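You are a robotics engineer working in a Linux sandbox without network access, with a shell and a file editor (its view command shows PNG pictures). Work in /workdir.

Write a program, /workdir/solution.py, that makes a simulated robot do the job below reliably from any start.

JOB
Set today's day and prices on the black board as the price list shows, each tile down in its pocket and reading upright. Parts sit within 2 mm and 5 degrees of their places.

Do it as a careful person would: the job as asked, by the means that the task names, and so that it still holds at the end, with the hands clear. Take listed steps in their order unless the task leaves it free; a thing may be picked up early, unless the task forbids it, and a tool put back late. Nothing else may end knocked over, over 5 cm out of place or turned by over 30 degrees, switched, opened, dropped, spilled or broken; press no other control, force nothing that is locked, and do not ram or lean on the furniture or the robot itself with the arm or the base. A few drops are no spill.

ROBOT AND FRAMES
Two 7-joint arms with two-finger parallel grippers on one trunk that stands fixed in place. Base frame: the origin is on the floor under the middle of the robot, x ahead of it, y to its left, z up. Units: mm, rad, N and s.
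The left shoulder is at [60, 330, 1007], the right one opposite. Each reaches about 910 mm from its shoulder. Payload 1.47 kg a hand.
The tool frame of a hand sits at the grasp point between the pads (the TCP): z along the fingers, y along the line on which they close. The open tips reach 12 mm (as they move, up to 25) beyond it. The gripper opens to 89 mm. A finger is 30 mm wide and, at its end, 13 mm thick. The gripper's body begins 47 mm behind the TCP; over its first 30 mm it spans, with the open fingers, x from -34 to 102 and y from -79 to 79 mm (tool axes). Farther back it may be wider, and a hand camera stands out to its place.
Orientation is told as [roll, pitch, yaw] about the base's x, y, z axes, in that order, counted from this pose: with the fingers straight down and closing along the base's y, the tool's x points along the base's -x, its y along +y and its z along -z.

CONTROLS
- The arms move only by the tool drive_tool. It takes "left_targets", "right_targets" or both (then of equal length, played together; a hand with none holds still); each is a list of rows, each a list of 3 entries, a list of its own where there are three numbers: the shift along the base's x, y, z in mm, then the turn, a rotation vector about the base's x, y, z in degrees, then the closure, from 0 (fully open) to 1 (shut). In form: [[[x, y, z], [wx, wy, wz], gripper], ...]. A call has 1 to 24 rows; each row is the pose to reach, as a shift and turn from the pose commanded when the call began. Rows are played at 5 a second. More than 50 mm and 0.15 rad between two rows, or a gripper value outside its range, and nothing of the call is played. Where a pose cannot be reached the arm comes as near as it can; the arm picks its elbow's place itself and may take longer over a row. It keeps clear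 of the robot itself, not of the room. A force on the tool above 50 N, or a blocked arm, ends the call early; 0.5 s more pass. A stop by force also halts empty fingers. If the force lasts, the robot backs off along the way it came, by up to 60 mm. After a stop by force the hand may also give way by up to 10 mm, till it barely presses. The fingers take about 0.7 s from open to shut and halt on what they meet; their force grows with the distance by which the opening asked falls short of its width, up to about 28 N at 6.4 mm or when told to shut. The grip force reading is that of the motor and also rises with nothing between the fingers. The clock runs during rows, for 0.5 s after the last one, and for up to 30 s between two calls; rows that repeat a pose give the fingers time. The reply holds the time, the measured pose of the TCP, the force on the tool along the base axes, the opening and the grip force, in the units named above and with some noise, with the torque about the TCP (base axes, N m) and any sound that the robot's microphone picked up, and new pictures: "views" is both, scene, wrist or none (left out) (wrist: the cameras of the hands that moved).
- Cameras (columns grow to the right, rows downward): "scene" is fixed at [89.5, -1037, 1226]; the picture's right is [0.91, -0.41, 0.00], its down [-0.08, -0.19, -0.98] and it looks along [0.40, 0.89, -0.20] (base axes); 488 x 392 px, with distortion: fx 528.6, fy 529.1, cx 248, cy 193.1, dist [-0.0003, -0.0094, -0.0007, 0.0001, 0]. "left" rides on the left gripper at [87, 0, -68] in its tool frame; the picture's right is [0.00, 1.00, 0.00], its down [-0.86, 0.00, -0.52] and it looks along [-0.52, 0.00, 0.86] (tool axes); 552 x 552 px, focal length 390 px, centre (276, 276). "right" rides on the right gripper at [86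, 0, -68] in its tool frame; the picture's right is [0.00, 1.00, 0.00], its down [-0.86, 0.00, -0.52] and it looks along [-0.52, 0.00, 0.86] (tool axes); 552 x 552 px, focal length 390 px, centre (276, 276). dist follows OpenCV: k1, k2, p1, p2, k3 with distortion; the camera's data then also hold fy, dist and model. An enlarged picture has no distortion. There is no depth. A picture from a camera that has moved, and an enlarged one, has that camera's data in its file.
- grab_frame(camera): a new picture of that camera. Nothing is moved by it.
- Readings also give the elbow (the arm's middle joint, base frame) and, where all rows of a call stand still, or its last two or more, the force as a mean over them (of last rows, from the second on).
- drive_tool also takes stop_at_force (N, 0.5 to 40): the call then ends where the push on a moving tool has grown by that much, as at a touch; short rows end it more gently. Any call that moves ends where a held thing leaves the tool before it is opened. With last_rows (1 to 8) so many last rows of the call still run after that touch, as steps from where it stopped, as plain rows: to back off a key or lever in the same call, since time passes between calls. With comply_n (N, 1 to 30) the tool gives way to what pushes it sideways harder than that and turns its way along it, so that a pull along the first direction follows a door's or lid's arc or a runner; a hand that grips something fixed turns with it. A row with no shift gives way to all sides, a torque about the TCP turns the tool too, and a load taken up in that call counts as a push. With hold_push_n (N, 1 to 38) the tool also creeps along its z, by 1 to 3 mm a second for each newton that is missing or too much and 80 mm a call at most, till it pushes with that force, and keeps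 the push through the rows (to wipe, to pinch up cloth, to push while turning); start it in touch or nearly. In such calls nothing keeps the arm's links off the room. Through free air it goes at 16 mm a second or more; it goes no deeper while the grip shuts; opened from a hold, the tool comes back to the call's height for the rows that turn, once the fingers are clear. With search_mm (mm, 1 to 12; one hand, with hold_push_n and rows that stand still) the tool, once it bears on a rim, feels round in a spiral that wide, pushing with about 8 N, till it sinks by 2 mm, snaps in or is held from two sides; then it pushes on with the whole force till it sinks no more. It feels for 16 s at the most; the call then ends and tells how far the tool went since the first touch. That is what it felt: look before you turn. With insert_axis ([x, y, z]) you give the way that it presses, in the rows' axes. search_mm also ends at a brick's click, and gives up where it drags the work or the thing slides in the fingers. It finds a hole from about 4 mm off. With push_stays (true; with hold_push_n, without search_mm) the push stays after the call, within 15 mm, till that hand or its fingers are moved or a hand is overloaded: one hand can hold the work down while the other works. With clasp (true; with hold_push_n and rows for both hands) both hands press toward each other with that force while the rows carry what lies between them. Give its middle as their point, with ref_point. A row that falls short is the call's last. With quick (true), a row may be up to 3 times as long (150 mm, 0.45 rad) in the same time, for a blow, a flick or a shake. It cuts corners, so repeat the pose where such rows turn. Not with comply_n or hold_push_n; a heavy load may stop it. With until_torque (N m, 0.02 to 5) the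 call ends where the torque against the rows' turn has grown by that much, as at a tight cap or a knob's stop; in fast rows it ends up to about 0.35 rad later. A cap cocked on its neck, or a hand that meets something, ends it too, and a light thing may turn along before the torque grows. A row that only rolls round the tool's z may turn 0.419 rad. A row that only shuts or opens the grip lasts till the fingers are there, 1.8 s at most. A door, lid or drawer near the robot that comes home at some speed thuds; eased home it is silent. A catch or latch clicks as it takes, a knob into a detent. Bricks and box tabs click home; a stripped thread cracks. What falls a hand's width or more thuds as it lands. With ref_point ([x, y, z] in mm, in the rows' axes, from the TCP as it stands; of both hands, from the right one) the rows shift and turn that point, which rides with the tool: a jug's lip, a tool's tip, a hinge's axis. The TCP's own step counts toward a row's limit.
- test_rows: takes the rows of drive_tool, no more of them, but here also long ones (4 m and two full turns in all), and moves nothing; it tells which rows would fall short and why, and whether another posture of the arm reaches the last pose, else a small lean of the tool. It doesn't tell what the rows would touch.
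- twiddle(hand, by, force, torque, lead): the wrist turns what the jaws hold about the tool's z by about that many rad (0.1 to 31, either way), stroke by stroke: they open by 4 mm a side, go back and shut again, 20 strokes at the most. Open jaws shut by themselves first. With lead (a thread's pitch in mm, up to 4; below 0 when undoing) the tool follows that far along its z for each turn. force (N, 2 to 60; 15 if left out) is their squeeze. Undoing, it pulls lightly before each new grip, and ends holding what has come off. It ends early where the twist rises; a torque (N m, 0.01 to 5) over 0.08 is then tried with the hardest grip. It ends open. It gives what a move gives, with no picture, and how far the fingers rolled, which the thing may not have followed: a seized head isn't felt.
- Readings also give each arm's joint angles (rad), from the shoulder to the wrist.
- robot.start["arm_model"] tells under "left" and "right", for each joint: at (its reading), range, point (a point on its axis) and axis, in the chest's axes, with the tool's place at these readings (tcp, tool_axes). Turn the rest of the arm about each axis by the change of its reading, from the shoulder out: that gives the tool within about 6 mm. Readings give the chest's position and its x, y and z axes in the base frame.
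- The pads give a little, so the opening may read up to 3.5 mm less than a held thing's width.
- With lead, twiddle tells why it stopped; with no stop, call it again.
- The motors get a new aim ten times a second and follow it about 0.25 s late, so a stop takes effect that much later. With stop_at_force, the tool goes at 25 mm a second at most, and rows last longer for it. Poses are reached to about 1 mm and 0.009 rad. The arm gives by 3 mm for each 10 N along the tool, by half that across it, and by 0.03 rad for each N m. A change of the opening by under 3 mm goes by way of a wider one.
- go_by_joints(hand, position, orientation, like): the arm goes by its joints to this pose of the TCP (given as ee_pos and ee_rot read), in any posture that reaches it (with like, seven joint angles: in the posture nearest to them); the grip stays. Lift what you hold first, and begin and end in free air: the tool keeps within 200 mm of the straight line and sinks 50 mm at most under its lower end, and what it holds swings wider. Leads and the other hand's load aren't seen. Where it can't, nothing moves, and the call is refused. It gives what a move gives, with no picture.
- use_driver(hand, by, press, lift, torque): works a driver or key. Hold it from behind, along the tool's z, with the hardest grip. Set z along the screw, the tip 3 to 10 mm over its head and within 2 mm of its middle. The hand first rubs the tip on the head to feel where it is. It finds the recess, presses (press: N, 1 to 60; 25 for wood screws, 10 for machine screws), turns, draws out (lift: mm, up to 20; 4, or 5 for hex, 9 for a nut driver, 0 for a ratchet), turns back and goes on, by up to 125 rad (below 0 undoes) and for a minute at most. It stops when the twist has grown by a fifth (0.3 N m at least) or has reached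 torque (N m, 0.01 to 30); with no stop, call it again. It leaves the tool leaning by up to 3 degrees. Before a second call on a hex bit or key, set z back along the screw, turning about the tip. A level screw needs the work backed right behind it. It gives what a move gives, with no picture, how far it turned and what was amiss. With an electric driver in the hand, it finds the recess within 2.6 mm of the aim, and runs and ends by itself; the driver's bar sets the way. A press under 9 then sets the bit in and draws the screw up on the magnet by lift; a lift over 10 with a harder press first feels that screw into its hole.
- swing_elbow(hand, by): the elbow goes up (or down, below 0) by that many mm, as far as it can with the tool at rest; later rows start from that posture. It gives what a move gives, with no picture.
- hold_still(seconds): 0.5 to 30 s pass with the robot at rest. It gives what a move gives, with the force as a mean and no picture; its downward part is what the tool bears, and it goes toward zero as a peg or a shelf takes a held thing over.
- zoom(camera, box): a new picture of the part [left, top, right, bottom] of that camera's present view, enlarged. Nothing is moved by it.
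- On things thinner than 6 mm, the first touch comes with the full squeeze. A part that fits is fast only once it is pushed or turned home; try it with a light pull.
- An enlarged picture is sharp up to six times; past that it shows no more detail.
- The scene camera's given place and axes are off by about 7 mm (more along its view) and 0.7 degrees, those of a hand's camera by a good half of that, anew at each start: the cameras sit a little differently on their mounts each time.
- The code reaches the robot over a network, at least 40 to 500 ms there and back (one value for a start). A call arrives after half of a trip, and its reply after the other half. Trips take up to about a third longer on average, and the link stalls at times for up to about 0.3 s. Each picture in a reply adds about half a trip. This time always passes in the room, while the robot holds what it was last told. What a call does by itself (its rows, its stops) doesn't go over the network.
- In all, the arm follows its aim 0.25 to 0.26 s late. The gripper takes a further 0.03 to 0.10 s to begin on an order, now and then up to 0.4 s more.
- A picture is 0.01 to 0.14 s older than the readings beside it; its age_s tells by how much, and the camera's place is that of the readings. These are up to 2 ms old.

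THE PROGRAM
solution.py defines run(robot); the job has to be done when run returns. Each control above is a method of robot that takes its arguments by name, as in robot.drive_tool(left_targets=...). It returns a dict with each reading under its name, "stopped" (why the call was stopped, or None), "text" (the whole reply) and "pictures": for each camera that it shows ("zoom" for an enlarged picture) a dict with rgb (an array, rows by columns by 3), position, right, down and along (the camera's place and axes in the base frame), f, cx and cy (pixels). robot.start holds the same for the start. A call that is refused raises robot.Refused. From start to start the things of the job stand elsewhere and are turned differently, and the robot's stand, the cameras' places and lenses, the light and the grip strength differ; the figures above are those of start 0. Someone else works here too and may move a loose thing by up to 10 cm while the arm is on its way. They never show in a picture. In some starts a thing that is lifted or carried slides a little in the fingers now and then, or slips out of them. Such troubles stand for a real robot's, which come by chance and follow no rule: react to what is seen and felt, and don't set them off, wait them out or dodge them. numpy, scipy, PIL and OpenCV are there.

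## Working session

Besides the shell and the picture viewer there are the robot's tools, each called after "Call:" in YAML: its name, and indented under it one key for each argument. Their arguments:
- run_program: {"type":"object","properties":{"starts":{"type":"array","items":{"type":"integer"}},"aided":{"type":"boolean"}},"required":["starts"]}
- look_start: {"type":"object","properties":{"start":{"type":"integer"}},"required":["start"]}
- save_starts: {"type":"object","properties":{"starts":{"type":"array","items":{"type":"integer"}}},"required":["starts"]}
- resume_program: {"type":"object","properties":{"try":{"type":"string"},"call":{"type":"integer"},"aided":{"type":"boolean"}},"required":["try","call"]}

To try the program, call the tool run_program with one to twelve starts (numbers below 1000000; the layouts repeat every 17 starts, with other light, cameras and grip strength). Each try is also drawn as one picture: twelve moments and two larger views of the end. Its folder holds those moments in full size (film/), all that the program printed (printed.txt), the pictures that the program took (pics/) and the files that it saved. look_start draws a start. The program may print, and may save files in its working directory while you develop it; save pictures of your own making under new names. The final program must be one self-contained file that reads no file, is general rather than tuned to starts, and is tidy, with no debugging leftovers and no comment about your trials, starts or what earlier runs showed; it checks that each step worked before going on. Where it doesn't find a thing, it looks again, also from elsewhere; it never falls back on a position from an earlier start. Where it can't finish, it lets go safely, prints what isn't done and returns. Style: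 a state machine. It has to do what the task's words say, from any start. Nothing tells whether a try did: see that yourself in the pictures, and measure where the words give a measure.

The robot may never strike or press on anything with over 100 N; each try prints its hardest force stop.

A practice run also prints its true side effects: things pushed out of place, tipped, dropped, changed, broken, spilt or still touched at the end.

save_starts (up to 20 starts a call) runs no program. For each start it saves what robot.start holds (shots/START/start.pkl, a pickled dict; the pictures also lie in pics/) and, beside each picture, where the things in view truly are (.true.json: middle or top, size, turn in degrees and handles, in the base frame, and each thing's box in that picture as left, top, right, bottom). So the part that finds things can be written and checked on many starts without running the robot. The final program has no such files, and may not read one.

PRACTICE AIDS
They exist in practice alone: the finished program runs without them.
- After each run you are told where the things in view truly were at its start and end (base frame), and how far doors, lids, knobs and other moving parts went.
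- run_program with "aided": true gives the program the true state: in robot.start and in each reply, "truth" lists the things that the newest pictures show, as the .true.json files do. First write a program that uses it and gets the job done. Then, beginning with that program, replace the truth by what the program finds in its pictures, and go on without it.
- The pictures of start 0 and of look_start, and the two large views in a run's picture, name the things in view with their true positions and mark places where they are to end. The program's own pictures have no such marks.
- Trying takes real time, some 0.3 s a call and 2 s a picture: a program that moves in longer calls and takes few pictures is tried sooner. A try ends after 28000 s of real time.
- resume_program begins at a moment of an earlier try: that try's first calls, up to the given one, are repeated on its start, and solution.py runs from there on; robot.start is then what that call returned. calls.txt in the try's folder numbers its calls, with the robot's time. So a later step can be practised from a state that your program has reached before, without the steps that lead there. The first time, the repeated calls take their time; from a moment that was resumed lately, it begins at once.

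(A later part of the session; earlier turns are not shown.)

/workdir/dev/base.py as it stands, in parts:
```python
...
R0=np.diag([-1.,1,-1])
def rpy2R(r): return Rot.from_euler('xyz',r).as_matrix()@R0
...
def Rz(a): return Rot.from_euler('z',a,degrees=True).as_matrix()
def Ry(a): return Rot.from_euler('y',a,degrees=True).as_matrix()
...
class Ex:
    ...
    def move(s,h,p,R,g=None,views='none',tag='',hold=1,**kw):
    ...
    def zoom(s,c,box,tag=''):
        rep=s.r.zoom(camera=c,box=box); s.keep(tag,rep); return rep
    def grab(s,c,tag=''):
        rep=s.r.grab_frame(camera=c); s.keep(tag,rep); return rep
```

```bash
cd /workdir; ls runs/003_start0 runs/003_start0/pics; cut -c1-700 runs/003_start0/printed.txt; cat runs/003_start0/calls.txt | cut -c1-200
```

```text
runs/003_start0:
calls.txt
film
film.png
log.pkl
pics
printed.txt
solution.py

runs/003_start0/pics:
000_left.json
000_left.png
000_right.json
000_right.png
000_scene.json
000_scene.png
001_left.json
001_left.png
001_scene.json
001_scene.png
002_zoom.json
002_zoom.png
003_zoom.json
003_zoom.png
004_left.json
004_left.png
004_scene.json
004_scene.png
005_zoom.json
005_zoom.png
006_left.json
006_left.png
006_scene.json
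006_scene.png
007_left.json
007_left.png
007_scene.json
007_scene.png
008_left.json
008_left.png
008_scene.json
008_scene.png
['Refused', 'start']
board left -> [ 560.  113. 1080.] got [535.9, 114.0, 1087.6] [-0.002, 0.468, -0.002] want [0.    0.541 0.   ] w 88.6 f [0.6, -0.6, 0.9] None t 1.8
time: 1.8
left_ee_pos: [535.9, 114.0, 1087.6]
left_ee_rot: [-0.002, 0.468, -0.002]
left_ft_force: [0.6, -0.6, 0.9]
left_torque: [0.0, 0.03, 0.02]
left_grip_width: 88.6
left_grasp_force: 0.0
left_joint angles: [0.4, 0.873, -0.297, 0.379, 0.419, 2.346, -2.761]
left_elbow: [305.3, 241.5, 1158.4]
left hand out of reach, approached as far as the arm can: row 5 (row 5: the arm is stretched; short by 26.0 mm and 0.07 rad)
right_ee_pos: [358.7, -157.3, 1122.3]
right_ee_rot: [0.0, 0.0, 0.0]
right_ft_force: [-0.2, -0.2, -0.1]
right_torque: [-0.01, 0.04, 0.0]
right_grip_width: 88.7
right_grasp_force: 0.0
right_joint angles: [0.986, -0.464, -0.337, 2.009, -0.148, 1.574, -2.459]
right_elbow: [26.8, -409.5, 1289.3]
left joints allow a turn about the tool's z of: [0.349, -5.934]
chest position: [0.0, 0.0, 1006.9]
chest axes: [[1.0, 0.0, 0.0], [0.0, 1.0, 0.0], [0.0, 0.0, 1.0]]
dict_keys(['stopped', 'text', 'time', 'left_ee_pos', 'left_ee_rot', 'left_ft_force', 'left_torque', 'left_grip_width', 'left_grasp_force', 'left_joint angles', 'left_elbow', 'left hand out of reach, approached as far as the arm can', 'right_ee_pos', 'right_ee_rot', 'right_ft_force', 'right_torque', 'right_grip_width', 'right_grasp_force', 'right_joint angles', 'right_elbow', "left joints allow a turn about the tool's z of", 'chest position', 'chest axes', 'truth', 'pictures'])
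1.00 times; it has an f, cx and cy of its own (552, 552, 3)
close left -> [600.  60. 960.] got [575.9, 62.4, 968.1] [-0.004, -0.066, 0.002] want [0. 0. 0.] w 88.6 f [0.5, 0.1, -1.1] None t 4.2
list left -> [ 600.  113. 1080.] got [575.1, 114.1, 1089.1] [-0.002, -0.508, -0.002] want [ 0.    -0.436  0.   ] w 88.6 f [0.8, 0.7, 0.5] None t 6.2
g0.6 left -> [ 600.  113. 1080.] got [575.0, 114.2, 1088.7] [-0.002, -0.508, -0.002] want [ 0.    -0.436  0.   ] w 35.8 f [-0.6, 0.5, 0.4] None t 8.6
g1 left -> [ 600.  113. 1080.] got [575.0, 114.2, 1088.7] [-0.002, -0.508, -0.002] want [ 0.    -0.436  0.   ] w 0.1 f [0.9, 0.4, 0.1] None t 10.9
{'stopped': None, 'text': 'left hand would fall short: row 1 (row 1: the arm is stretched; short by 115.0 mm and 0.14 rad; no clear posture reaches the last pose from here)', 'left hand would fall short': 'row 1 (row 1: the arm is stretched; short by 115.0 mm and 0.14 rad; no clear posture reaches the last pose from here)', 'truth': [{'name': 'black price board', 'centre': [646.0, 113.0, 849.0], 'size': [280.0, 235.0, 19.0], 'yaw': -87.0, 'tilt': 0, 'foot_top_z': [840.0, 859.0]}, {'name': 'tuesday tile', 'centre': [643.0, 470.0, 853.0], 'size': [56.0, 34.0, 18.0], 'yaw': -84.0, 'tilt': 0, 'foot_top_z': [844.0, 862.0]}, {'name': 'number one tile', 'centre': [479.0, 324.0, 849.0], 'size': [30.
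{'stopped': None, 'text': 'right hand would fall short: row 1, 2 (row 1: joint 7 at its end (1 is at the shoulder); short by 121.0 mm and 0.541 rad; another posture of the arm reaches the last pose)', 'right hand would fall short': 'row 1, 2 (row 1: joint 7 at its end (1 is at the shoulder); short by 121.0 mm and 0.541 rad; another posture of the arm reaches the last pose)', 'truth': [{'name': 'black price board', 'centre': [646.0, 113.0, 849.0], 'size': [280.0, 235.0, 19.0], 'yaw': -87.0, 'tilt': 0, 'foot_top_z': [840.0, 859.0]}, {'name': 'tuesday tile', 'centre': [643.0, 470.0, 853.0], 'size': [56.0, 34.0, 18.0], 'yaw': -84.0, 'tilt': 0, 'foot_top_z': [844.0, 862.0]}, {'name': 'number one 
1 1.8 s drive_tool
2 2.1 s zoom
3 2.3 s zoom
4 4.2 s drive_tool
5 4.5 s zoom
6 6.2 s drive_tool
7 8.6 s drive_tool
8 10.9 s drive_tool
9 11.2 s test_rows
10 11.3 s test_rows
```

View /workdir/runs/003_start0/pics/001_left.png

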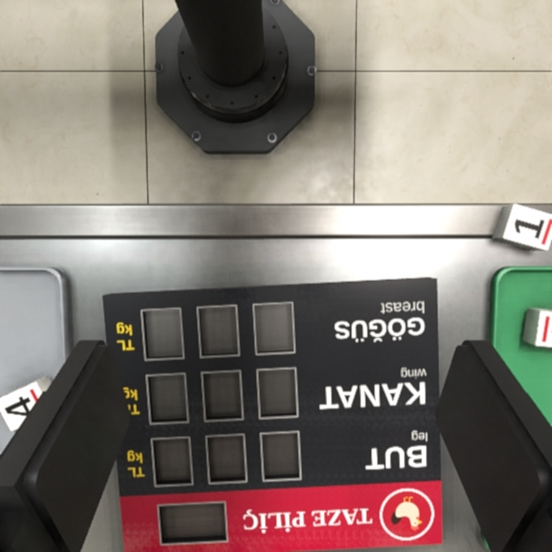

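View /workdir/runs/003_start0/pics/004_left.png

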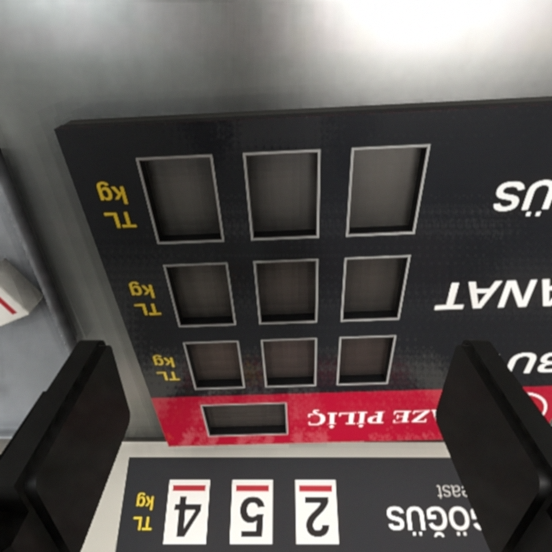

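View /workdir/runs/003_start0/pics/005_zoom.png

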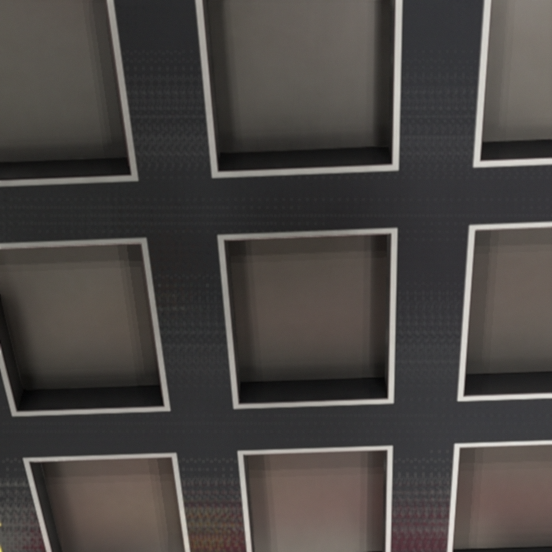

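View /workdir/runs/003_start0/pics/007_left.png

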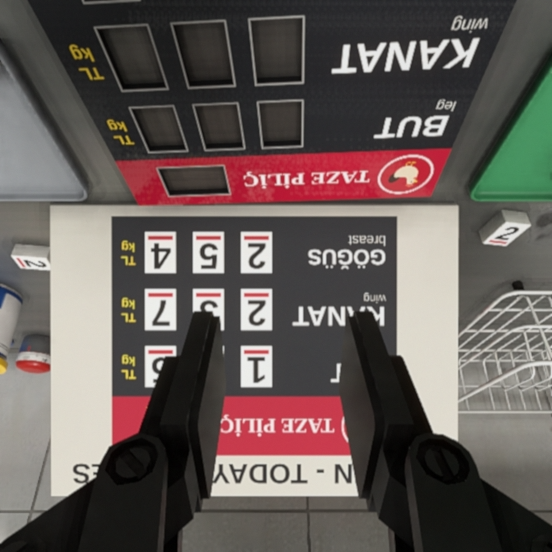

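```bash
cd /workdir; cat > dev/vis.py <<'E'
import numpy as np, cv2, json, pickle
def load(run,name):
    d=json.load(open(f'{run}/pics/{name}.json')); d={k:(np.array(v) if isinstance(v,list) else v) for k,v in d.items()}
    d['rgb']=cv2.imread(f'{run}/pics/{name}.png')[:,:,::-1].copy(); return d
def proj(p,P):
    d=np.asarray(P,float)-p['position']; z=d@p['along']
    return np.stack([p['cx']+p['f']*(d@p['right'])/z,p['cy']+p['f']*(d@p['down'])/z],-1)
def rect(p,org,ex,ey,w,h,res,off=-0.5):
    u=(np.arange(int(w*res))+.5)/res-w/2; v=h/2-(np.arange(int(h*res))+.5)/res
    P=np.array(org,float)+u[None,:,None]*np.array(ex)+v[:,None,None]*np.array(ey)
    q=(proj(p,P)+off).astype(np.float32)
    return cv2.remap(p['rgb'],q[...,0],q[...,1],cv2.INTER_CUBIC)
def ax(yaw):
    a=np.radians(yaw); return np.array([np.cos(a),np.sin(a),0]),np.array([-np.sin(a),np.cos(a),0])
def save(n,im): cv2.imwrite(n,im[:,:,::-1] if im.ndim==3 else im)
E
cat > dev/t1.py <<'E'
from vis import *
r='/workdir/runs/003_start0'
ex,ey=ax(-87)
ps=[load(r,n) for n in ['001_left','004_left','007_left','000_left']]
for z in range(842,862,2):
    ims=[cv2.cvtColor(rect(p,[646,113,z],ex,ey,300,250,3),cv2.COLOR_RGB2GRAY).astype(np.float32)[220:700,380:850] for p in ps]
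    ims=[i-cv2.GaussianBlur(i,(0,0),6) for i in ims]
    print(z,[np.round(cv2.phaseCorrelate(ims[0],i)[0],1)/3 for i in ims[1:]])
save('r.png',np.hstack([rect(p,[646,113,848],ex,ey,300,250,3) for p in ps[:2]]))
E
cd dev; python3 t1.py
```

```text
842 [array([-0.16666667, -2.2       ]), array([-0.2,  0.2]), array([-0.06666667, -8.63333333])]
844 [array([-0.2       , -1.63333333]), array([ -0.26666667, -58.1       ]), array([-0.03333333, -7.33333333])]
846 [array([-0.33333333, -1.26666667]), array([-0.66666667,  0.46666667]), array([-0.03333333, -6.6       ])]
848 [array([-21.26666667, -22.26666667]), array([3.5, 0.6]), array([-0.06666667, -5.33333333])]
850 [array([-2.43333333, -1.26666667]), array([ -1.56666667, -55.96666667]), array([ 0.96666667, -0.46666667])]
852 [array([-2.06666667, -0.2       ]), array([ -1.7       , -55.03333333]), array([-0.16666667, -2.96666667])]
854 [array([-1.46666667, -0.03333333]), array([ -2.03333333, -54.3       ]), array([ 0.06666667, -0.43333333])]
856 [array([-1.53333333,  0.26666667]), array([ -2.33333333, -53.6       ]), array([-0.03333333, -0.23333333])]
858 [array([-1.33333333,  0.53333333]), array([ -2.6       , -52.73333333]), array([-0.16666667,  0.        ])]
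860 [array([-0.86666667, -0.93333333]), array([ -2.76666667, -52.        ]), array([-0.23333333,  0.4       ])]
```

View /workdir/dev/r.png

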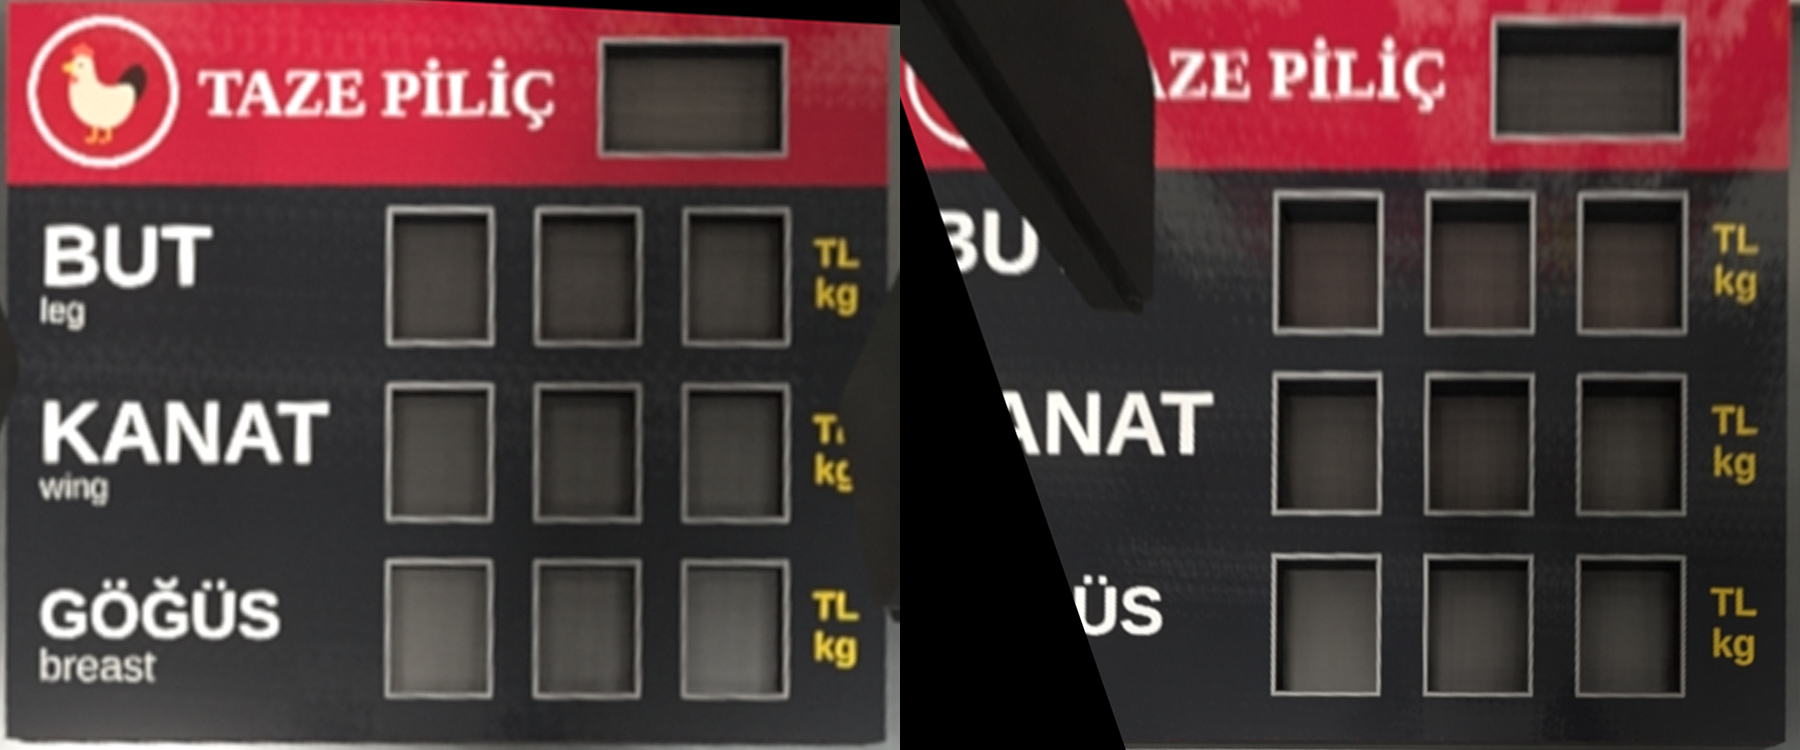

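```bash
cd /workdir; cat dev/base.py > solution.py; cat >> solution.py <<'E'
def proj(p,P):
    d=np.asarray(P,float)-p['position']; z=d@p['along']
    return np.array([p['cx']+p['f']*(d@p['right'])/z,p['cy']+p['f']*(d@p['down'])/z])
def run(robot):
    e=Ex(robot)
    sc=robot.start['pictures']['scene']
    P=np.array([420,-350,1120.])
    def zz(dz,hw,tag):
        u,v=proj(sc,P+[0,0,dz]); e.zoom('scene',[u-hw,v-hw,u+hw,v+hw],tag)
    e.move('right',P,Rz(-24.3)@R0,tag='side')
    zz(100,110,'side'); zz(10,40,'side close')
    e.move('right',P,Rz(-114.3)@R0,tag='front')
    zz(100,110,'front'); zz(20,50,'front open')
    e.move('right',P,Rz(-114.3)@R0,g=1-36/89,hold=5,tag='front')
    zz(20,50,'front 36')
    # tip depth: touch the board's label area
    Q=np.array([600,185,900.])
    e.move('left',[560,185,1000],Rz(10)@R0)
    for w in (88.7,62,46,36,30,0):
        e.move('left',Q,Rz(90)@R0,g=max(0,1-w/88.7),hold=5,tag='above')
        rep=robot.drive_tool(left_targets=[[[0,0,-k*3.],[0,0,0],e.g['left']] for k in range(1,13)],stop_at_force=3)
        print('touch',w,rep['left_ee_pos'],rep['left_ft_force'],rep['left_grip_width'],rep['stopped'],rep['time'])
        if w==88.7: print(rep['text'])
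        rep=robot.hold_still(seconds=1)
        print('   hold',rep['left_ee_pos'],rep['left_ft_force'])
        e.cmd['left']=(np.array(rep['left_ee_pos']),e.cmd['left'][1])
    e.move('left',Q+[0,0,80],Rz(90)@R0,g=0)
    i=0
    for p,yaw,tilt in [([630,70,950],90,0),([630,70,950],180,0),([630,70,950],260,0),([650,100,1000],180,-25),([600,70,950],10,0),([660,110,990],10,0)]:
        R=Ry(tilt)@Rz(yaw)@R0
        e.move('left',p,R,views='wrist',hold=2,tag='cal')
    e.zoom('left',[138,138,414,414],'cal')
E
```

```text
(no output)
```

Call:
run_program:
  starts: [0]

```text
start 0: the program crashed; ended at 2 s after 2 calls; force stops 0; side effects: none; picture: runs/004_start0/film.png
truly, at the start (base frame, mm): black price board middle [646.0, 113.0, 849.0], turned -87.0 degrees; tuesday tile middle [643.0, 470.0, 853.0], turned -84.0 degrees; number one tile middle [479.0, 324.0, 849.0], turned 164.0 degrees; number four tile middle [708.0, -162.0, 853.0], turned -160.0 degrees; number five tile middle [482.0, -203.0, 849.0], turned -100.0 degrees; number two tile middle [820.0, 363.0, 849.0], turned 80.0 degrees; number three tile middle [702.0, -292.0, 853.0], turned -82.0 degrees; number seven tile middle [547.0, 414.0, 853.0], turned -119.0 degrees; number two tile middle [880.0, -185.0, 849.0], turned -9.0 degrees; number five tile middle [652.0, 606.0, 849.0], turned 40.0 degrees; number four tile middle [630.0, -102.0, 853.0], turned -155.0 degrees; friday tile middle [570.0, -197.0, 853.0], turned -79.0 degrees; number six tile middle [640.0, -241.0, 853.0], turned -80.0 degrees; grey parts tray middle [642.0, -195.0, 846.0], turned -90.0 degrees; number eight tile middle [565.0, 351.0, 853.0], turned -6.0 degrees
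truly, at the end (base frame, mm): black price board middle [646.0, 113.0, 849.0], turned -87.0 degrees; tuesday tile middle [643.0, 470.0, 853.0], turned -84.0 degrees; number one tile middle [479.0, 324.0, 849.0], turned 164.0 degrees; number four tile middle [708.0, -162.0, 853.0], turned -160.0 degrees; number five tile middle [482.0, -203.0, 849.0], turned -100.0 degrees; number two tile middle [820.0, 363.0, 849.0], turned 80.0 degrees; number three tile middle [702.0, -292.0, 853.0], turned -82.0 degrees; number seven tile middle [547.0, 414.0, 853.0], turned -119.0 degrees; number two tile middle [880.0, -185.0, 849.0], turned -9.0 degrees; number five tile middle [652.0, 606.0, 849.0], turned 40.0 degrees; number four tile middle [630.0, -102.0, 853.0], turned -155.0 degrees; friday tile middle [570.0, -197.0, 853.0], turned -79.0 degrees; number six tile middle [640.0, -241.0, 853.0], turned -80.0 degrees; grey parts tray middle [642.0, -195.0, 846.0], turned -90.0 degrees; number eight tile middle [565.0, 351.0, 853.0], turned -6.0 degrees
side right -> [ 420. -350. 1120.] got [419.1, -350.1, 1119.8] [0.0, -0.002, -0.426] want [ 0.     0.    -0.424] w 88.7 f [1.1, -0.8, 0.5] None t 2.0
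Traceback (most recent call last):
  File "solution.py", line 44, in run
    zz(100,110,'side'); zz(10,40,'side close')
    ~~^^^^^^^^^^^^^^^^
  File "solution.py", line 42, in zz
    u,v=proj(sc,P+[0,0,dz]); e.zoom('scene',[u-hw,v-hw,u+hw,v+hw],tag)
                             ~~~~~~^^^^^^^^^^^^^^^^^^^^^^^^^^^^^^^^^^^
  File "solution.py", line 31, in zoom
    rep=s.r.zoom(camera=c,box=box); s.keep(tag,rep); return rep
Refused: -22.833075999290827 is not a number from 0 to 392
```

```bash
cd /workdir; sed -i 's/P=np.array(\[420,-350,1120.\])/P=np.array([440,-350,980.])/; s/e.zoom(.scene.,\[u-hw,v-hw,u+hw,v+hw\],tag)/e.zoom("scene",[max(0,u-hw),max(0,v-hw),u+hw,v+hw],tag)/' solution.py
```

```text
(no output)
```

Call:
run_program:
  starts: [0]
  aided: true

```text
start 0: the program ran to its end; ended at 69 s after 35 calls; force stops 0; side effects: none; picture: runs/005_start0/film.png
truly, at the start (base frame, mm): black price board middle [646.0, 113.0, 849.0], turned -87.0 degrees; tuesday tile middle [643.0, 470.0, 853.0], turned -84.0 degrees; number one tile middle [479.0, 324.0, 849.0], turned 164.0 degrees; number four tile middle [708.0, -162.0, 853.0], turned -160.0 degrees; number five tile middle [482.0, -203.0, 849.0], turned -100.0 degrees; number two tile middle [820.0, 363.0, 849.0], turned 80.0 degrees; number three tile middle [702.0, -292.0, 853.0], turned -82.0 degrees; number seven tile middle [547.0, 414.0, 853.0], turned -119.0 degrees; number two tile middle [880.0, -185.0, 849.0], turned -9.0 degrees; number five tile middle [652.0, 606.0, 849.0], turned 40.0 degrees; number four tile middle [630.0, -102.0, 853.0], turned -155.0 degrees; friday tile middle [570.0, -197.0, 853.0], turned -79.0 degrees; number six tile middle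 [640.0, -241.0, 853.0], turned -80.0 degrees; grey parts tray middle [642.0, -195.0, 846.0], turned -90.0 degrees; number eight tile middle [565.0, 351.0, 853.0], turned -6.0 degrees
truly, at the end (base frame, mm): black price board middle [646.0, 113.0, 849.0], turned -87.0 degrees; tuesday tile middle [643.0, 470.0, 853.0], turned -84.0 degrees; number one tile middle [479.0, 324.0, 849.0], turned 164.0 degrees; number four tile middle [708.0, -162.0, 853.0], turned -160.0 degrees; number five tile middle [482.0, -203.0, 849.0], turned -100.0 degrees; number two tile middle [820.0, 363.0, 849.0], turned 80.0 degrees; number three tile middle [702.0, -292.0, 853.0], turned -82.0 degrees; number seven tile middle [547.0, 414.0, 853.0], turned -119.0 degrees; number two tile middle [880.0, -185.0, 849.0], turned -9.0 degrees; number five tile middle [652.0, 606.0, 849.0], turned 40.0 degrees; number four tile middle [630.0, -102.0, 853.0], turned -155.0 degrees; price list middle [882.0, 90.0, 973.0], turned -90.0 degrees; friday tile middle [570.0, -197.0, 853.0], turned -79.0 degrees; number six tile middle [640.0, -241.0, 853.0], turned -80.0 degrees; grey parts tray middle [642.0, -195.0, 846.0], turned -90.0 degrees; number eight tile middle [565.0, 351.0, 853.0], turned -6.0 degrees
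] w 46.0 f [0.0, 0.4, -0.5] None t 28.0
touch 46 [599.6, 184.6, 882.6] [-0.7, 0.9, 0.5] 46.0 stopped in row 8 (left hand): the force on the tool changed by as much as was asked; the commanded pose now lies on the row's line, as far along as the tool got 30.2
   hold [599.6, 184.5, 882.6] [-0.2, 1.0, -0.4]
above left -> [600. 185. 900.] got [600.1, 185.5, 899.4] [-0.002, 0.002, 1.569] want [0.    0.    1.571] w 35.9 f [0.1, 0.0, -0.3] None t 33.6
touch 36 [600.4, 185.3, 883.5] [0.5, 1.0, 0.8] 35.9 stopped in row 7 (left hand): the force on the tool changed by as much as was asked; the commanded pose now lies on the row's line, as far along as the tool got 35.7
   hold [600.4, 185.2, 883.5] [-0.2, -0.2, 0.5]
above left -> [600. 185. 900.] got [599.4, 185.8, 899.9] [0.0, 0.002, 1.569] want [0.    0.    1.571] w 30.2 f [-0.1, 0.2, -0.4] None t 39.2
touch 30 [600.0, 185.4, 883.8] [0.4, -0.2, 0.4] 30.2 stopped in row 8 (left hand): the force on the tool changed by as much as was asked; the commanded pose now lies on the row's line, as far along as the tool got 41.3
   hold [600.1, 185.5, 883.9] [-0.6, -0.2, 1.4]
above left -> [600. 185. 900.] got [599.2, 184.6, 900.0] [0.0, 0.002, 1.569] want [0.    0.    1.571] w 0.1 f [-0.1, 0.0, 0.5] None t 44.7
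touch 0 [599.4, 184.9, 883.3] [-0.7, 0.2, 0.2] 0.1 stopped in row 8 (left hand): the force on the tool changed by as much as was asked; the commanded pose now lies on the row's line, as far along as the tool got 46.9
   hold [599.5, 184.9, 883.3] [0.0, 0.3, 0.6]
 left -> [600. 185. 980.] got [599.8, 184.6, 981.3] [-0.002, 0.0, 1.569] want [0.    0.    1.571] w 88.8 f [0.1, -0.3, 1.0] None t 50.0
cal left -> [630.  70. 950.] got [631.0, 69.4, 949.6] [-0.002, 0.0, 1.567] want [0.    0.    1.571] w 88.8 f [-0.9, 0.3, 0.7] None t 51.8
cal left -> [630.  70. 950.] got [630.2, 69.5, 950.2] [0.002, 0.002, -3.139] want [0.    0.    3.142] w 88.8 f [0.6, 0.4, -0.1] None t 55.3
cal left -> [630.  70. 950.] got [630.3, 69.9, 950.1] [0.002, 0.0, -1.745] want [ 0.     0.    -1.745] w 88.8 f [0.2, -0.9, 0.5] None t 58.4
cal left -> [ 650.  100. 1000.] got [650.2, 99.7, 1000.0] [0.0, 0.436, -3.14] want [0.    0.436 3.142] w 88.8 f [0.6, -0.5, 0.5] None t 61.7
cal left -> [600.  70. 950.] got [600.4, 70.5, 950.4] [0.002, -0.002, 0.175] want [0.    0.    0.175] w 88.8 f [1.0, 0.0, 0.2] None t 67.2
cal left -> [660. 110. 990.] got [659.8, 110.9, 989.8] [0.002, 0.0, 0.175] want [0.    0.    0.175] w 88.8 f [0.7, -1.0, -0.3] None t 68.9
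```

```bash
cd /workdir; head -36 runs/005_start0/printed.txt | cut -c1-170; ls runs/005_start0/pics/*.png | xargs -n1 basename | tr '\n' ' '; cd dev; cat > t2.py <<'E'
from vis import *
import glob
r='/workdir/runs/005_start0'
zs=sorted(glob.glob(r+'/pics/*zoom.png'))
ims=[]
P=np.array([440,-350,980.])
for z,(yaw,w,dz) in zip(zs,[(-24.3,420,100),(-24.3,140,10),(-114.3,420,100),(-114.3,180,20),(-114.3,180,20)]):
    p=load(r,z.split('/')[-1][:-4])
    e=np.array([0.9108,-0.4129,0])
    res=600/w
    im=rect(p,P+[0,0,dz],e,[0,0,1],w,w,res)
    im=cv2.resize(im,(600,600)); im=(255*(im/255.)**0.6).astype(np.uint8)
    st=50 if w>300 else 10
    for k in range(-400,401,st):
        x=int(300+k*res); y=int(300-(k-dz)*res)
        cv2.line(im,(x,0),(x,8),(255,0,0)); cv2.line(im,(0,y),(8,y),(255,0,0))
        if k%(2*st)==0 or st==50: cv2.putText(im,str(k),(x-8,20),0,.35,(255,0,0)); cv2.putText(im,str(k),(10,y+4),0,.35,(255,0,0))
    ims.append(im)
ims.append(ims[0]*0)
save('r.png',np.vstack([np.hstack(ims[:3]),np.hstack(ims[3:])]))
E
python3 t2.py
```

```text
side right -> [ 440. -350.  980.] got [439.4, -350.4, 980.1] [0.0, 0.0, -0.426] want [ 0.     0.    -0.424] w 88.7 f [1.1, -0.7, 0.6] None t 2.2
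front right -> [ 440. -350.  980.] got [439.8, -350.2, 979.9] [0.002, 0.0, -1.993] want [ 0.     0.    -1.995] w 88.7 f [-0.2, -0.3, 0.5] None t 5.8
front right -> [ 440. -350.  980.] got [439.8, -350.1, 980.0] [0.002, 0.0, -1.992] want [ 0.     0.    -1.995] w 35.8 f [0.7, -0.6, -0.6] None t 8.4
 left -> [ 560.  185. 1000.] got [560.7, 184.8, 999.9] [-0.002, -0.004, 0.17] want [0.    0.    0.175] w 88.6 f [-0.3, -0.5, 0.1] None t 11.5
above left -> [600. 185. 900.] got [599.6, 185.2, 899.8] [-0.002, 0.002, 1.569] want [0.    0.    1.571] w 88.6 f [0.6, -0.8, 0.0] None t 15.9
touch 88.7 [600.0, 185.0, 871.2] [0.8, -0.1, 0.3] 88.6 stopped in row 11 (left hand): the force on the tool changed by as much as was asked; the commanded pose now lies o
time: 18.8
left_ee_pos: [600.0, 185.0, 871.2]
left_ee_rot: [0.0, 0.002, 1.569]
left_ft_force: [0.8, -0.1, 0.3]
left_torque: [0.01, -0.01, 0.0]
left_grip_width: 88.6
left_grasp_force: 0.7
left_joint angles: [0.726, 0.447, -0.532, 1.801, 0.272, 0.963, -1.492]
left_elbow: [202.2, 240.5, 1251.5]
right_ee_pos: [439.6, -349.9, 980.1]
right_ee_rot: [0.002, 0.0, -1.993]
right_ft_force: [0.5, -0.2, 0.0]
right_torque: [0.0, 0.0, 0.0]
right_grip_width: 35.8
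right_grasp_force: 0.1
right_joint angles: [0.443, -0.346, -0.447, 2.316, -0.162, 1.143, -1.063]
right_elbow: [20.8, -374.7, 1295.8]
left joints allow a turn about the tool's z of: [1.745, -5.061]
chest position: [-0.1, -0.1, 1006.9]
chest axes: [[1.0, 0.0, 0.0], [0.0, 1.0, 0.0], [0.0, 0.0, 1.0]]
stopped in row 11 (left hand): the force on the tool changed by as much as was asked; the commanded pose now lies on the row's line, as far along as the tool got
   hold [600.0, 185.0, 871.2] [-0.2, 0.4, 0.8]
above left -> [600. 185. 900.] got [600.5, 184.5, 899.9] [-0.002, 0.002, 1.569] want [0.    0.    1.571] w 61.8 f [-0.7, -0.4, 0.1] None t 22.2
touch 62 [599.7, 185.1, 879.8] [-0.6, -0.8, 0.0] 61.8 stopped in row 9 (left hand): the force on the tool changed by as much as was asked; the commanded pose now lies on 
   hold [599.8, 184.8, 879.8] [-0.9, 0.4, -0.1]
above left -> [600. 185. 900.] got [600.0, 185.3, 899.6] [-0.002, 0.002, 1.569] want [0.    0.    1.571] w 46.0 f [0.0, 0.4, -0.5] None t 28.0
touch 46 [599.6, 184.6, 882.6] [-0.7, 0.9, 0.5] 46.0 stopped in row 8 (left hand): the force on the tool changed by as much as was asked; the commanded pose now lies on t
   hold [599.6, 184.5, 882.6] [-0.2, 1.0, -0.4]
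above left -> [600. 185. 900.] got [600.1, 185.5, 899.4] [-0.002, 0.002, 1.569] want [0.    0.    1.571] w 35.9 f [0.1, 0.0, -0.3] None t 33.6
touch 36 [600.4, 185.3, 883.5] [0.5, 1.0, 0.8] 35.9 stopped in row 7 (left hand): the force on the tool changed by as much as was asked; the commanded pose now lies on th
000_left.png 000_right.png 000_scene.png 002_zoom.png 003_zoom.png 006_zoom.png 007_zoom.png 009_zoom.png 037_left.png 038_left.png 040_left.png 041_left.png 043_left.png 045_left.png 046_zoom.png 
```

View /workdir/dev/r.png

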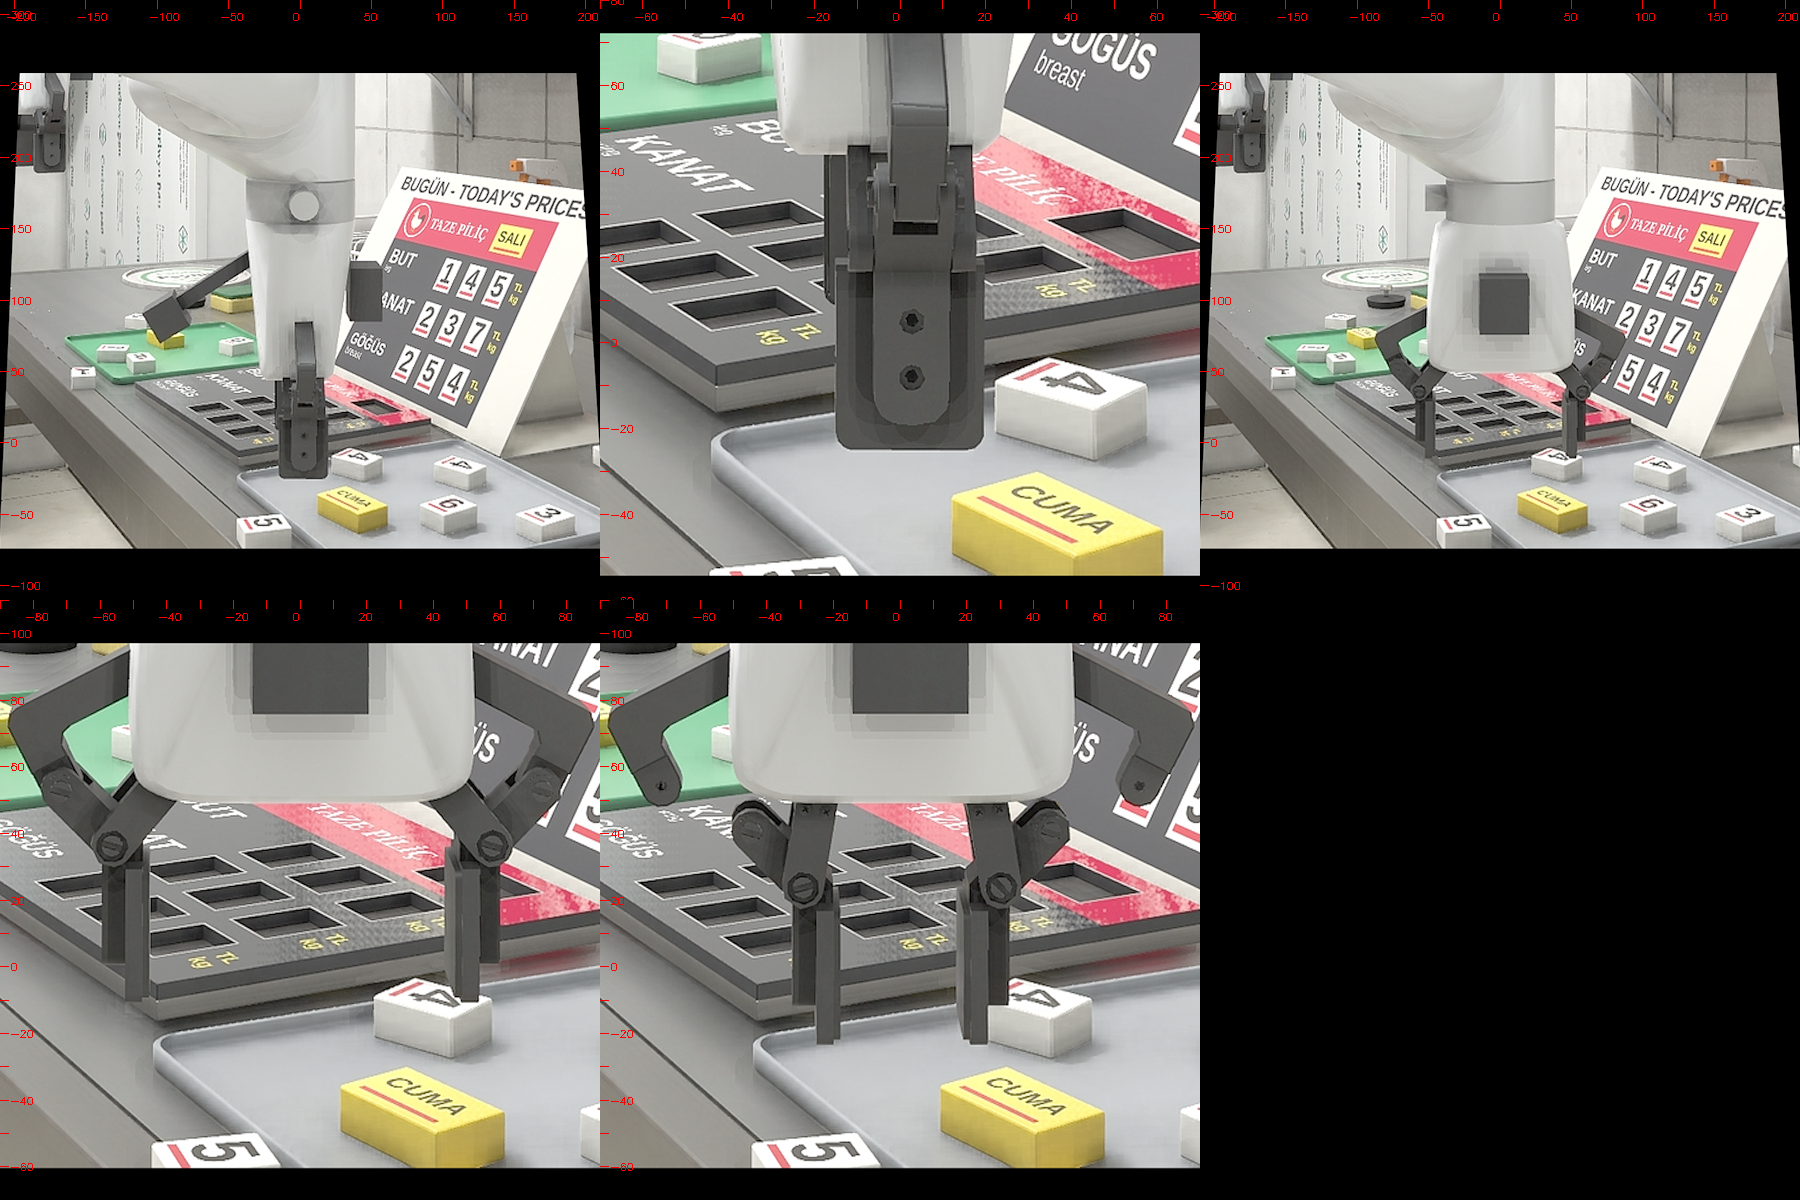

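```bash
cd /workdir/dev; cat > t3.py <<'E'
from vis import *
from scipy.optimize import least_squares
from scipy.spatial.transform import Rotation as Rot
from scipy.ndimage import gaussian_filter1d
r='/workdir/runs/005_start0'
names=['037_left','038_left','040_left','041_left','043_left','045_left','046_zoom']
ps=[load(r,n) for n in names]+[load('/workdir/runs/003_start0',n) for n in ['001_left','004_left','005_zoom']]
def cam(p,he):
    A=np.stack([p['right'],p['down'],p['along']],1); u,s,v=np.linalg.svd(A); A=u@v
    q=dict(p); B=A@Rot.from_rotvec(he[3:]*1e-3).as_matrix()
    q['position']=p['position']+A@he[:3]; q['right'],q['down'],q['along']=B.T; return q
def samples(m):
    c0,cp,r0,rp,w,h,dx,dy,dw,dh=m
    P=[];N=[]
    cells=[(c0+i*cp,r0-j*rp,w,h) for j in range(3) for i in range(3)]+[(dx,dy,dw,dh)]
    for x,y,w,h in cells:
        for s in(-1,1):
            for t in np.linspace(-.38,.38,5):
                P+= [(x+s*w/2,y+t*h),(x+t*w,y+s*h/2)]; N+=[(1,0),(0,1)]
    return np.array(P),np.array(N,float)
def world(b,P):
    ex,ey=ax(b[3]); return b[:3]+P[...,:1]*ex+P[...,1:]*ey
def back(p,q,b):
    d=p['along']+(q[:,:1]-p['cx'])/p['f']*p['right']+(q[:,1:]-p['cy'])/p['f']*p['down']
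    X=p['position']+d*((b[2]-p['position'][2])/d[:,2:]); ex,ey=ax(b[3]); X=X-b[:3]
    return np.stack([X@ex,X@ey],1)
def measure(p,b,m,R):
    P,N=samples(m); t=np.arange(-R-3,R+3.01,.1); T=N[:,::-1]
    G=P[:,None,None]+t[None,:,None,None]*N[:,None,None]+np.linspace(-2,2,5)[None,None,:,None]*T[:,None,None]
    q=(proj(p,world(b,G))-.5).astype(np.float32); g=p['rgb'].min(2).astype(np.float32)
    v=cv2.remap(g,q[...,0].reshape(len(P),-1),q[...,1].reshape(len(P),-1),cv2.INTER_CUBIC,borderValue=np.nan).reshape(len(P),len(t),5).mean(2)
    d=-gaussian_filter1d(v,7,axis=1,order=2)[:,30:-30]*49; d=np.nan_to_num(d); k=d.argmax(1); ok=(d.max(1)>8)&(k>0)&(k<d.shape[1]-1)
    return np.where(ok)[0],proj(p,world(b,P+t[30:-30][k][:,None]*N))[ok]
b=np.array([646,113,859,-87.]); he=np.zeros(6); m=np.array([-3.,47,31,56,33.5,43.5,78,88,59,37])
for R in (7,4,2,1.5,1.5):
    obs=[measure(cam(p,he),b,m,R) for p in ps]
    def res(x):
        P,N=samples(x[6:16]); bb=np.array([646,113,x[16],x[17]])
        return np.concatenate([((back(cam(p,x[:6]),q,bb)-P[i])*N[i]).sum(1) for p,(i,q) in zip(ps,obs)])
    s=least_squares(res,np.r_[he,m,b[2:]],loss='soft_l1',f_scale=.15)
    he,m=s.x[:6],s.x[6:16]; b[2:]=s.x[16:]
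    print(R,he.round(2),m.round(2),b.round(2),np.median(abs(s.fun)).round(3),len(s.fun))
k=0
for (i,q),p in zip(obs,ps):
    P,N=samples(m); f=s.fun[k:k+len(i)]; k+=len(i); print(len(i),np.median(f[N[i,0]>0]).round(3),np.median(f[N[i,1]>0]).round(3),np.median(abs(f)).round(3))
ex,ey=ax(b[3])
pickle.dump(he,open('he0.pkl','wb'))
save('r.png',np.hstack([rect(cam(ps[7],he),b[:3],ex,ey,300,250,3),rect(cam(ps[9],he),b[:3]+44*ex-25*ey,ex,ey,75,62.5,12)]))
E
python3 t3.py
```

```text
7 [-2.37  4.63  3.99 -1.19  3.47 -1.17] [-2.37 47.06 29.2  55.93 32.57 42.69 77.76 86.31 58.68 36.57] [646.   113.   860.39 -87.14] 0.122 1495
4 [-2.42  4.57  4.21 -1.02  3.72 -1.05] [-2.4  47.1  29.27 56.08 32.61 42.62 77.76 86.43 58.74 36.64] [646.   113.   860.02 -87.15] 0.098 1673
2 [-2.44  4.56  4.21 -1.06  3.8  -0.98] [-2.4  47.1  29.27 56.09 32.61 42.62 77.78 86.43 58.74 36.61] [646.   113.   860.01 -87.15] 0.1 1673
1.5 [-2.44  4.57  4.21 -1.06  3.81 -0.98] [-2.4  47.1  29.27 56.08 32.62 42.63 77.77 86.43 58.76 36.61] [646.   113.   860.02 -87.15] 0.1 1655
1.5 [-2.45  4.56  4.21 -1.08  3.84 -0.94] [-2.41 47.1  29.27 56.09 32.62 42.63 77.78 86.43 58.74 36.62] [646.   113.   860.01 -87.15] 0.1 1653
181 0.004 -0.002 0.007
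168 -0.095 -0.096 0.098
188 -0.199 0.001 0.1
186 0.104 -0.001 0.104
200 -0.096 -0.1 0.098
163 -0.005 0.093 0.096
68 -0.099 -0.003 0.096
200 0.004 -0.001 0.098
200 0.302 0.251 0.301
99 0.101 -0.101 0.101
```

View /workdir/dev/r.png

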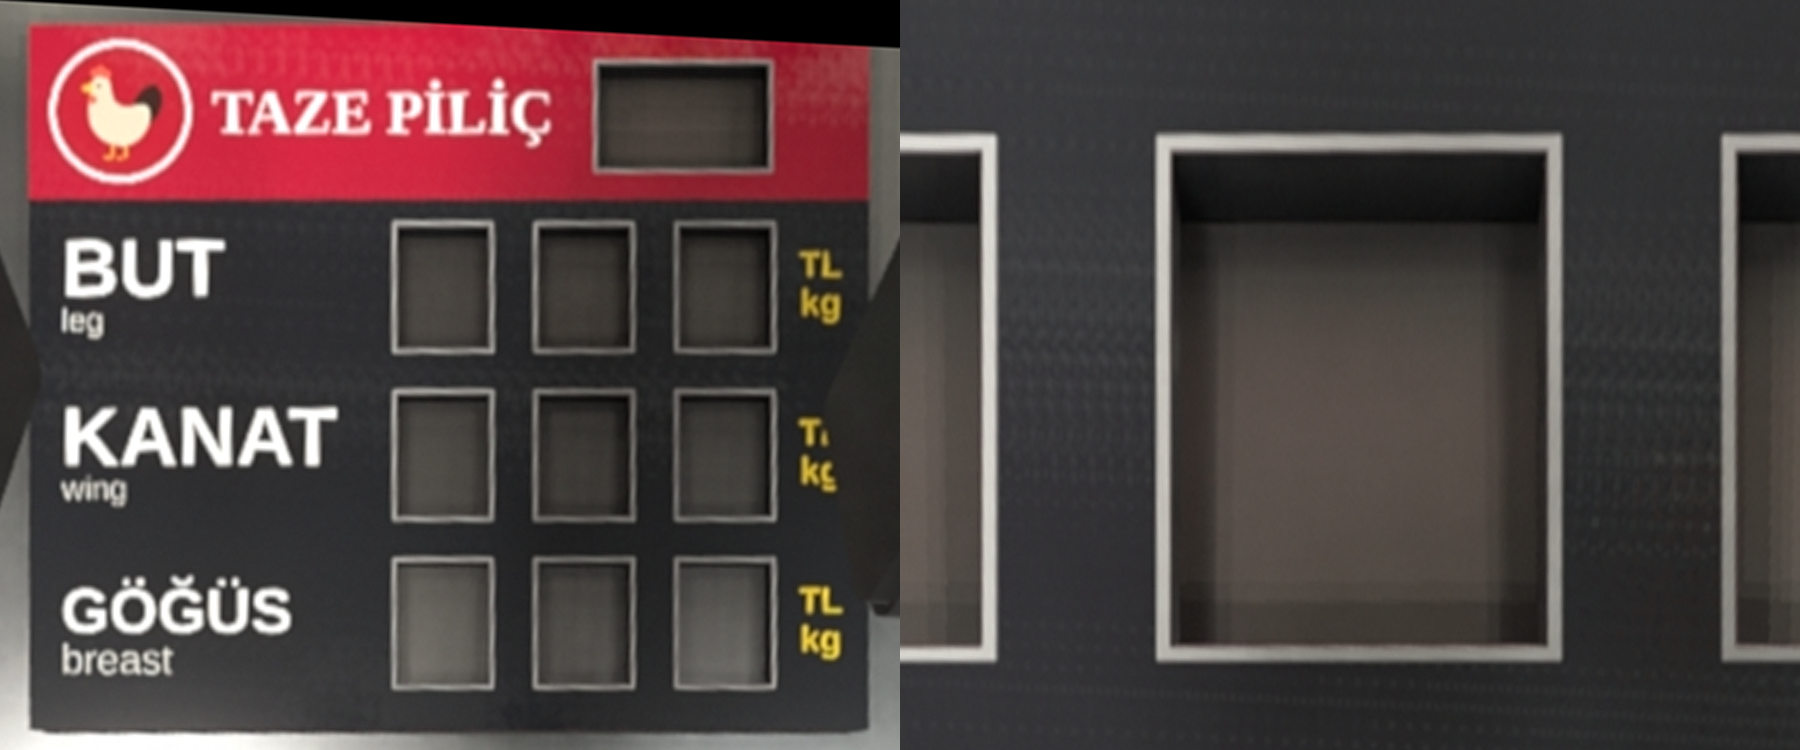

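```bash
cd /workdir; cat dev/base.py > solution.py; cat >> solution.py <<'E'
def run(robot):
    e=Ex(robot)
    def fine(p,R,n=3):
        for k in range(n):
            m=np.array(e.last['left_ee_pos']); d=np.array(p)-m
            dr=Rot.from_matrix(R@rpy2R(e.last['left_ee_rot']).T).as_rotvec()
            e.last=robot.drive_tool(left_targets=[[list(d),list(np.degrees(dr)),e.g['left']]]*2)
            print('   fine',d.round(2),dr.round(4),'->',(np.array(e.last['left_ee_pos'])-p).round(2))
    def touch(d,f,n=12,tag=''):
        rep=robot.drive_tool(left_targets=[[list(np.array(d)*k/n),[0,0,0],e.g['left']] for k in range(1,n+1)],stop_at_force=f)
        print('touch',tag,d,rep['left_ee_pos'],rep['left_ee_rot'],rep['left_ft_force'],rep['left_torque'],rep['left_grip_width'],rep['stopped'],rep['time'],[l for l in rep['text'].split('\n') if l.startswith('stopped') or 'sound' in l])
        e.last=rep; e.cmd['left']=(np.array(rep['left_ee_pos']),e.cmd['left'][1])
    G=lambda w:1-w/88.7
    e.move('right',[400,-400,1150],Rz(-30)@R0)
    e.move('left',[590,100,1030],Ry(-45)@Rz(0)@R0,views='wrist',hold=2,tag='list')
    e.zoom('left',[100,60,400,360],'listz')
    e.move('left',[560,350,1100],Rz(60)@R0)
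    e.move('left',[680,430,1100],Ry(-20)@Rz(180)@R0,views='wrist',hold=2,tag='survey')
    e.move('left',[547,414,930],Rz(61)@R0,g=G(62),views='wrist',hold=2,tag='pre')
    e.zoom('left',[176,176,376,376],'prez')
    e.move('left',[547,414,862-8+24],Rz(61)@R0,tag='down')
    rep=e.move('left',[547,414,862-8+24],Rz(61)@R0,g=1,hold=4,tag='shut'); print(rep['left_grasp_force'])
    e.move('left',[547,414,920],Rz(61)@R0,views='wrist',hold=2,tag='held')
    e.zoom('left',[176,270,376,470],'heldz')
    ex,ey=np.array([np.cos(np.radians(-87.15)),np.sin(np.radians(-87.15)),0]),np.array([np.cos(np.radians(2.85)),np.sin(np.radians(2.85)),0])
    C=np.array([646,113,0])+ex*91.7+ey*-26.8
    R=Rz(92.85)@R0
    e.move('left',C+[0,0,920],R,views='wrist',hold=2,tag='over')
    e.move('left',C+[0,0,859+10+24+4],R,views='wrist',hold=2,tag='hover')
    fine(C+[0,0,897],R)
    e.zoom('left',[156,240,396,480],'hoverz')
    touch([0,0,-16],4,tag='in')
    e.grab('left','in')
    e.move('left',e.cmd['left'][0]+[0,0,3],R,tag='up3')
    for d in ([3,0,0],[-4,0,0],[1,0,0],[0,3,0],[0,-4,0],[0,1,0]):
        touch(d,2.5,n=10,tag='wall')
    touch([0,0,-6],4,tag='in')
    rep=e.move('left',e.cmd['left'][0],R,g=G(44),hold=3,tag='open')
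    e.move('left',C+[0,0,940],R,views='wrist',hold=2,tag='after')
    print([t for t in e.last['truth'] if 'seven' in t['name']])
    # second tile, narrow side, offset on purpose
    e.move('left',[479,324,950],Rz(170)@R0,g=G(50))
    e.move('left',[479,324,930],Rz(254)@R0,views='wrist',hold=2,tag='pre')
    e.move('left',[479,324,858-8+24.8],Rz(254)@R0,tag='down')
    rep=e.move('left',[479,324,858-8+24.8],Rz(254)@R0,g=1,hold=4,tag='shut'); print(rep['left_grasp_force'])
    e.move('left',[500,300,930],Rz(254)@R0,views='wrist',hold=2,tag='held')
    C=np.array([646,113,0])+ex*44.7+ey*-26.8
    R=Rz(2.85)@R0
    e.move('left',[560,200,930],Rz(128)@R0)
    e.move('left',C+[0,0,930],R,views='wrist',hold=2,tag='over')
    e.move('left',C+[1.5,1.5,898],R,views='wrist',hold=2,tag='hover')
    fine(C+[1.5,1.5,898],R,1)
    touch([0,0,-16],4,tag='in')
    e.grab('left','in')
    rep=robot.drive_tool(left_targets=[[[0,0,0],[0,0,0],1]]*3,hold_push_n=6,search_mm=3,views='wrist'); print(rep['text'])
    e.cmd['left']=(np.array(rep['left_ee_pos']),R)
    rep=e.move('left',e.cmd['left'][0],R,g=G(34),hold=3,tag='open')
    e.move('left',e.cmd['left'][0]+[0,0,60],R,views='wrist',hold=2,tag='after')
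    print([t for t in e.last['truth'] if 'one' in t['name']])
E
```

```text
(no output)
```

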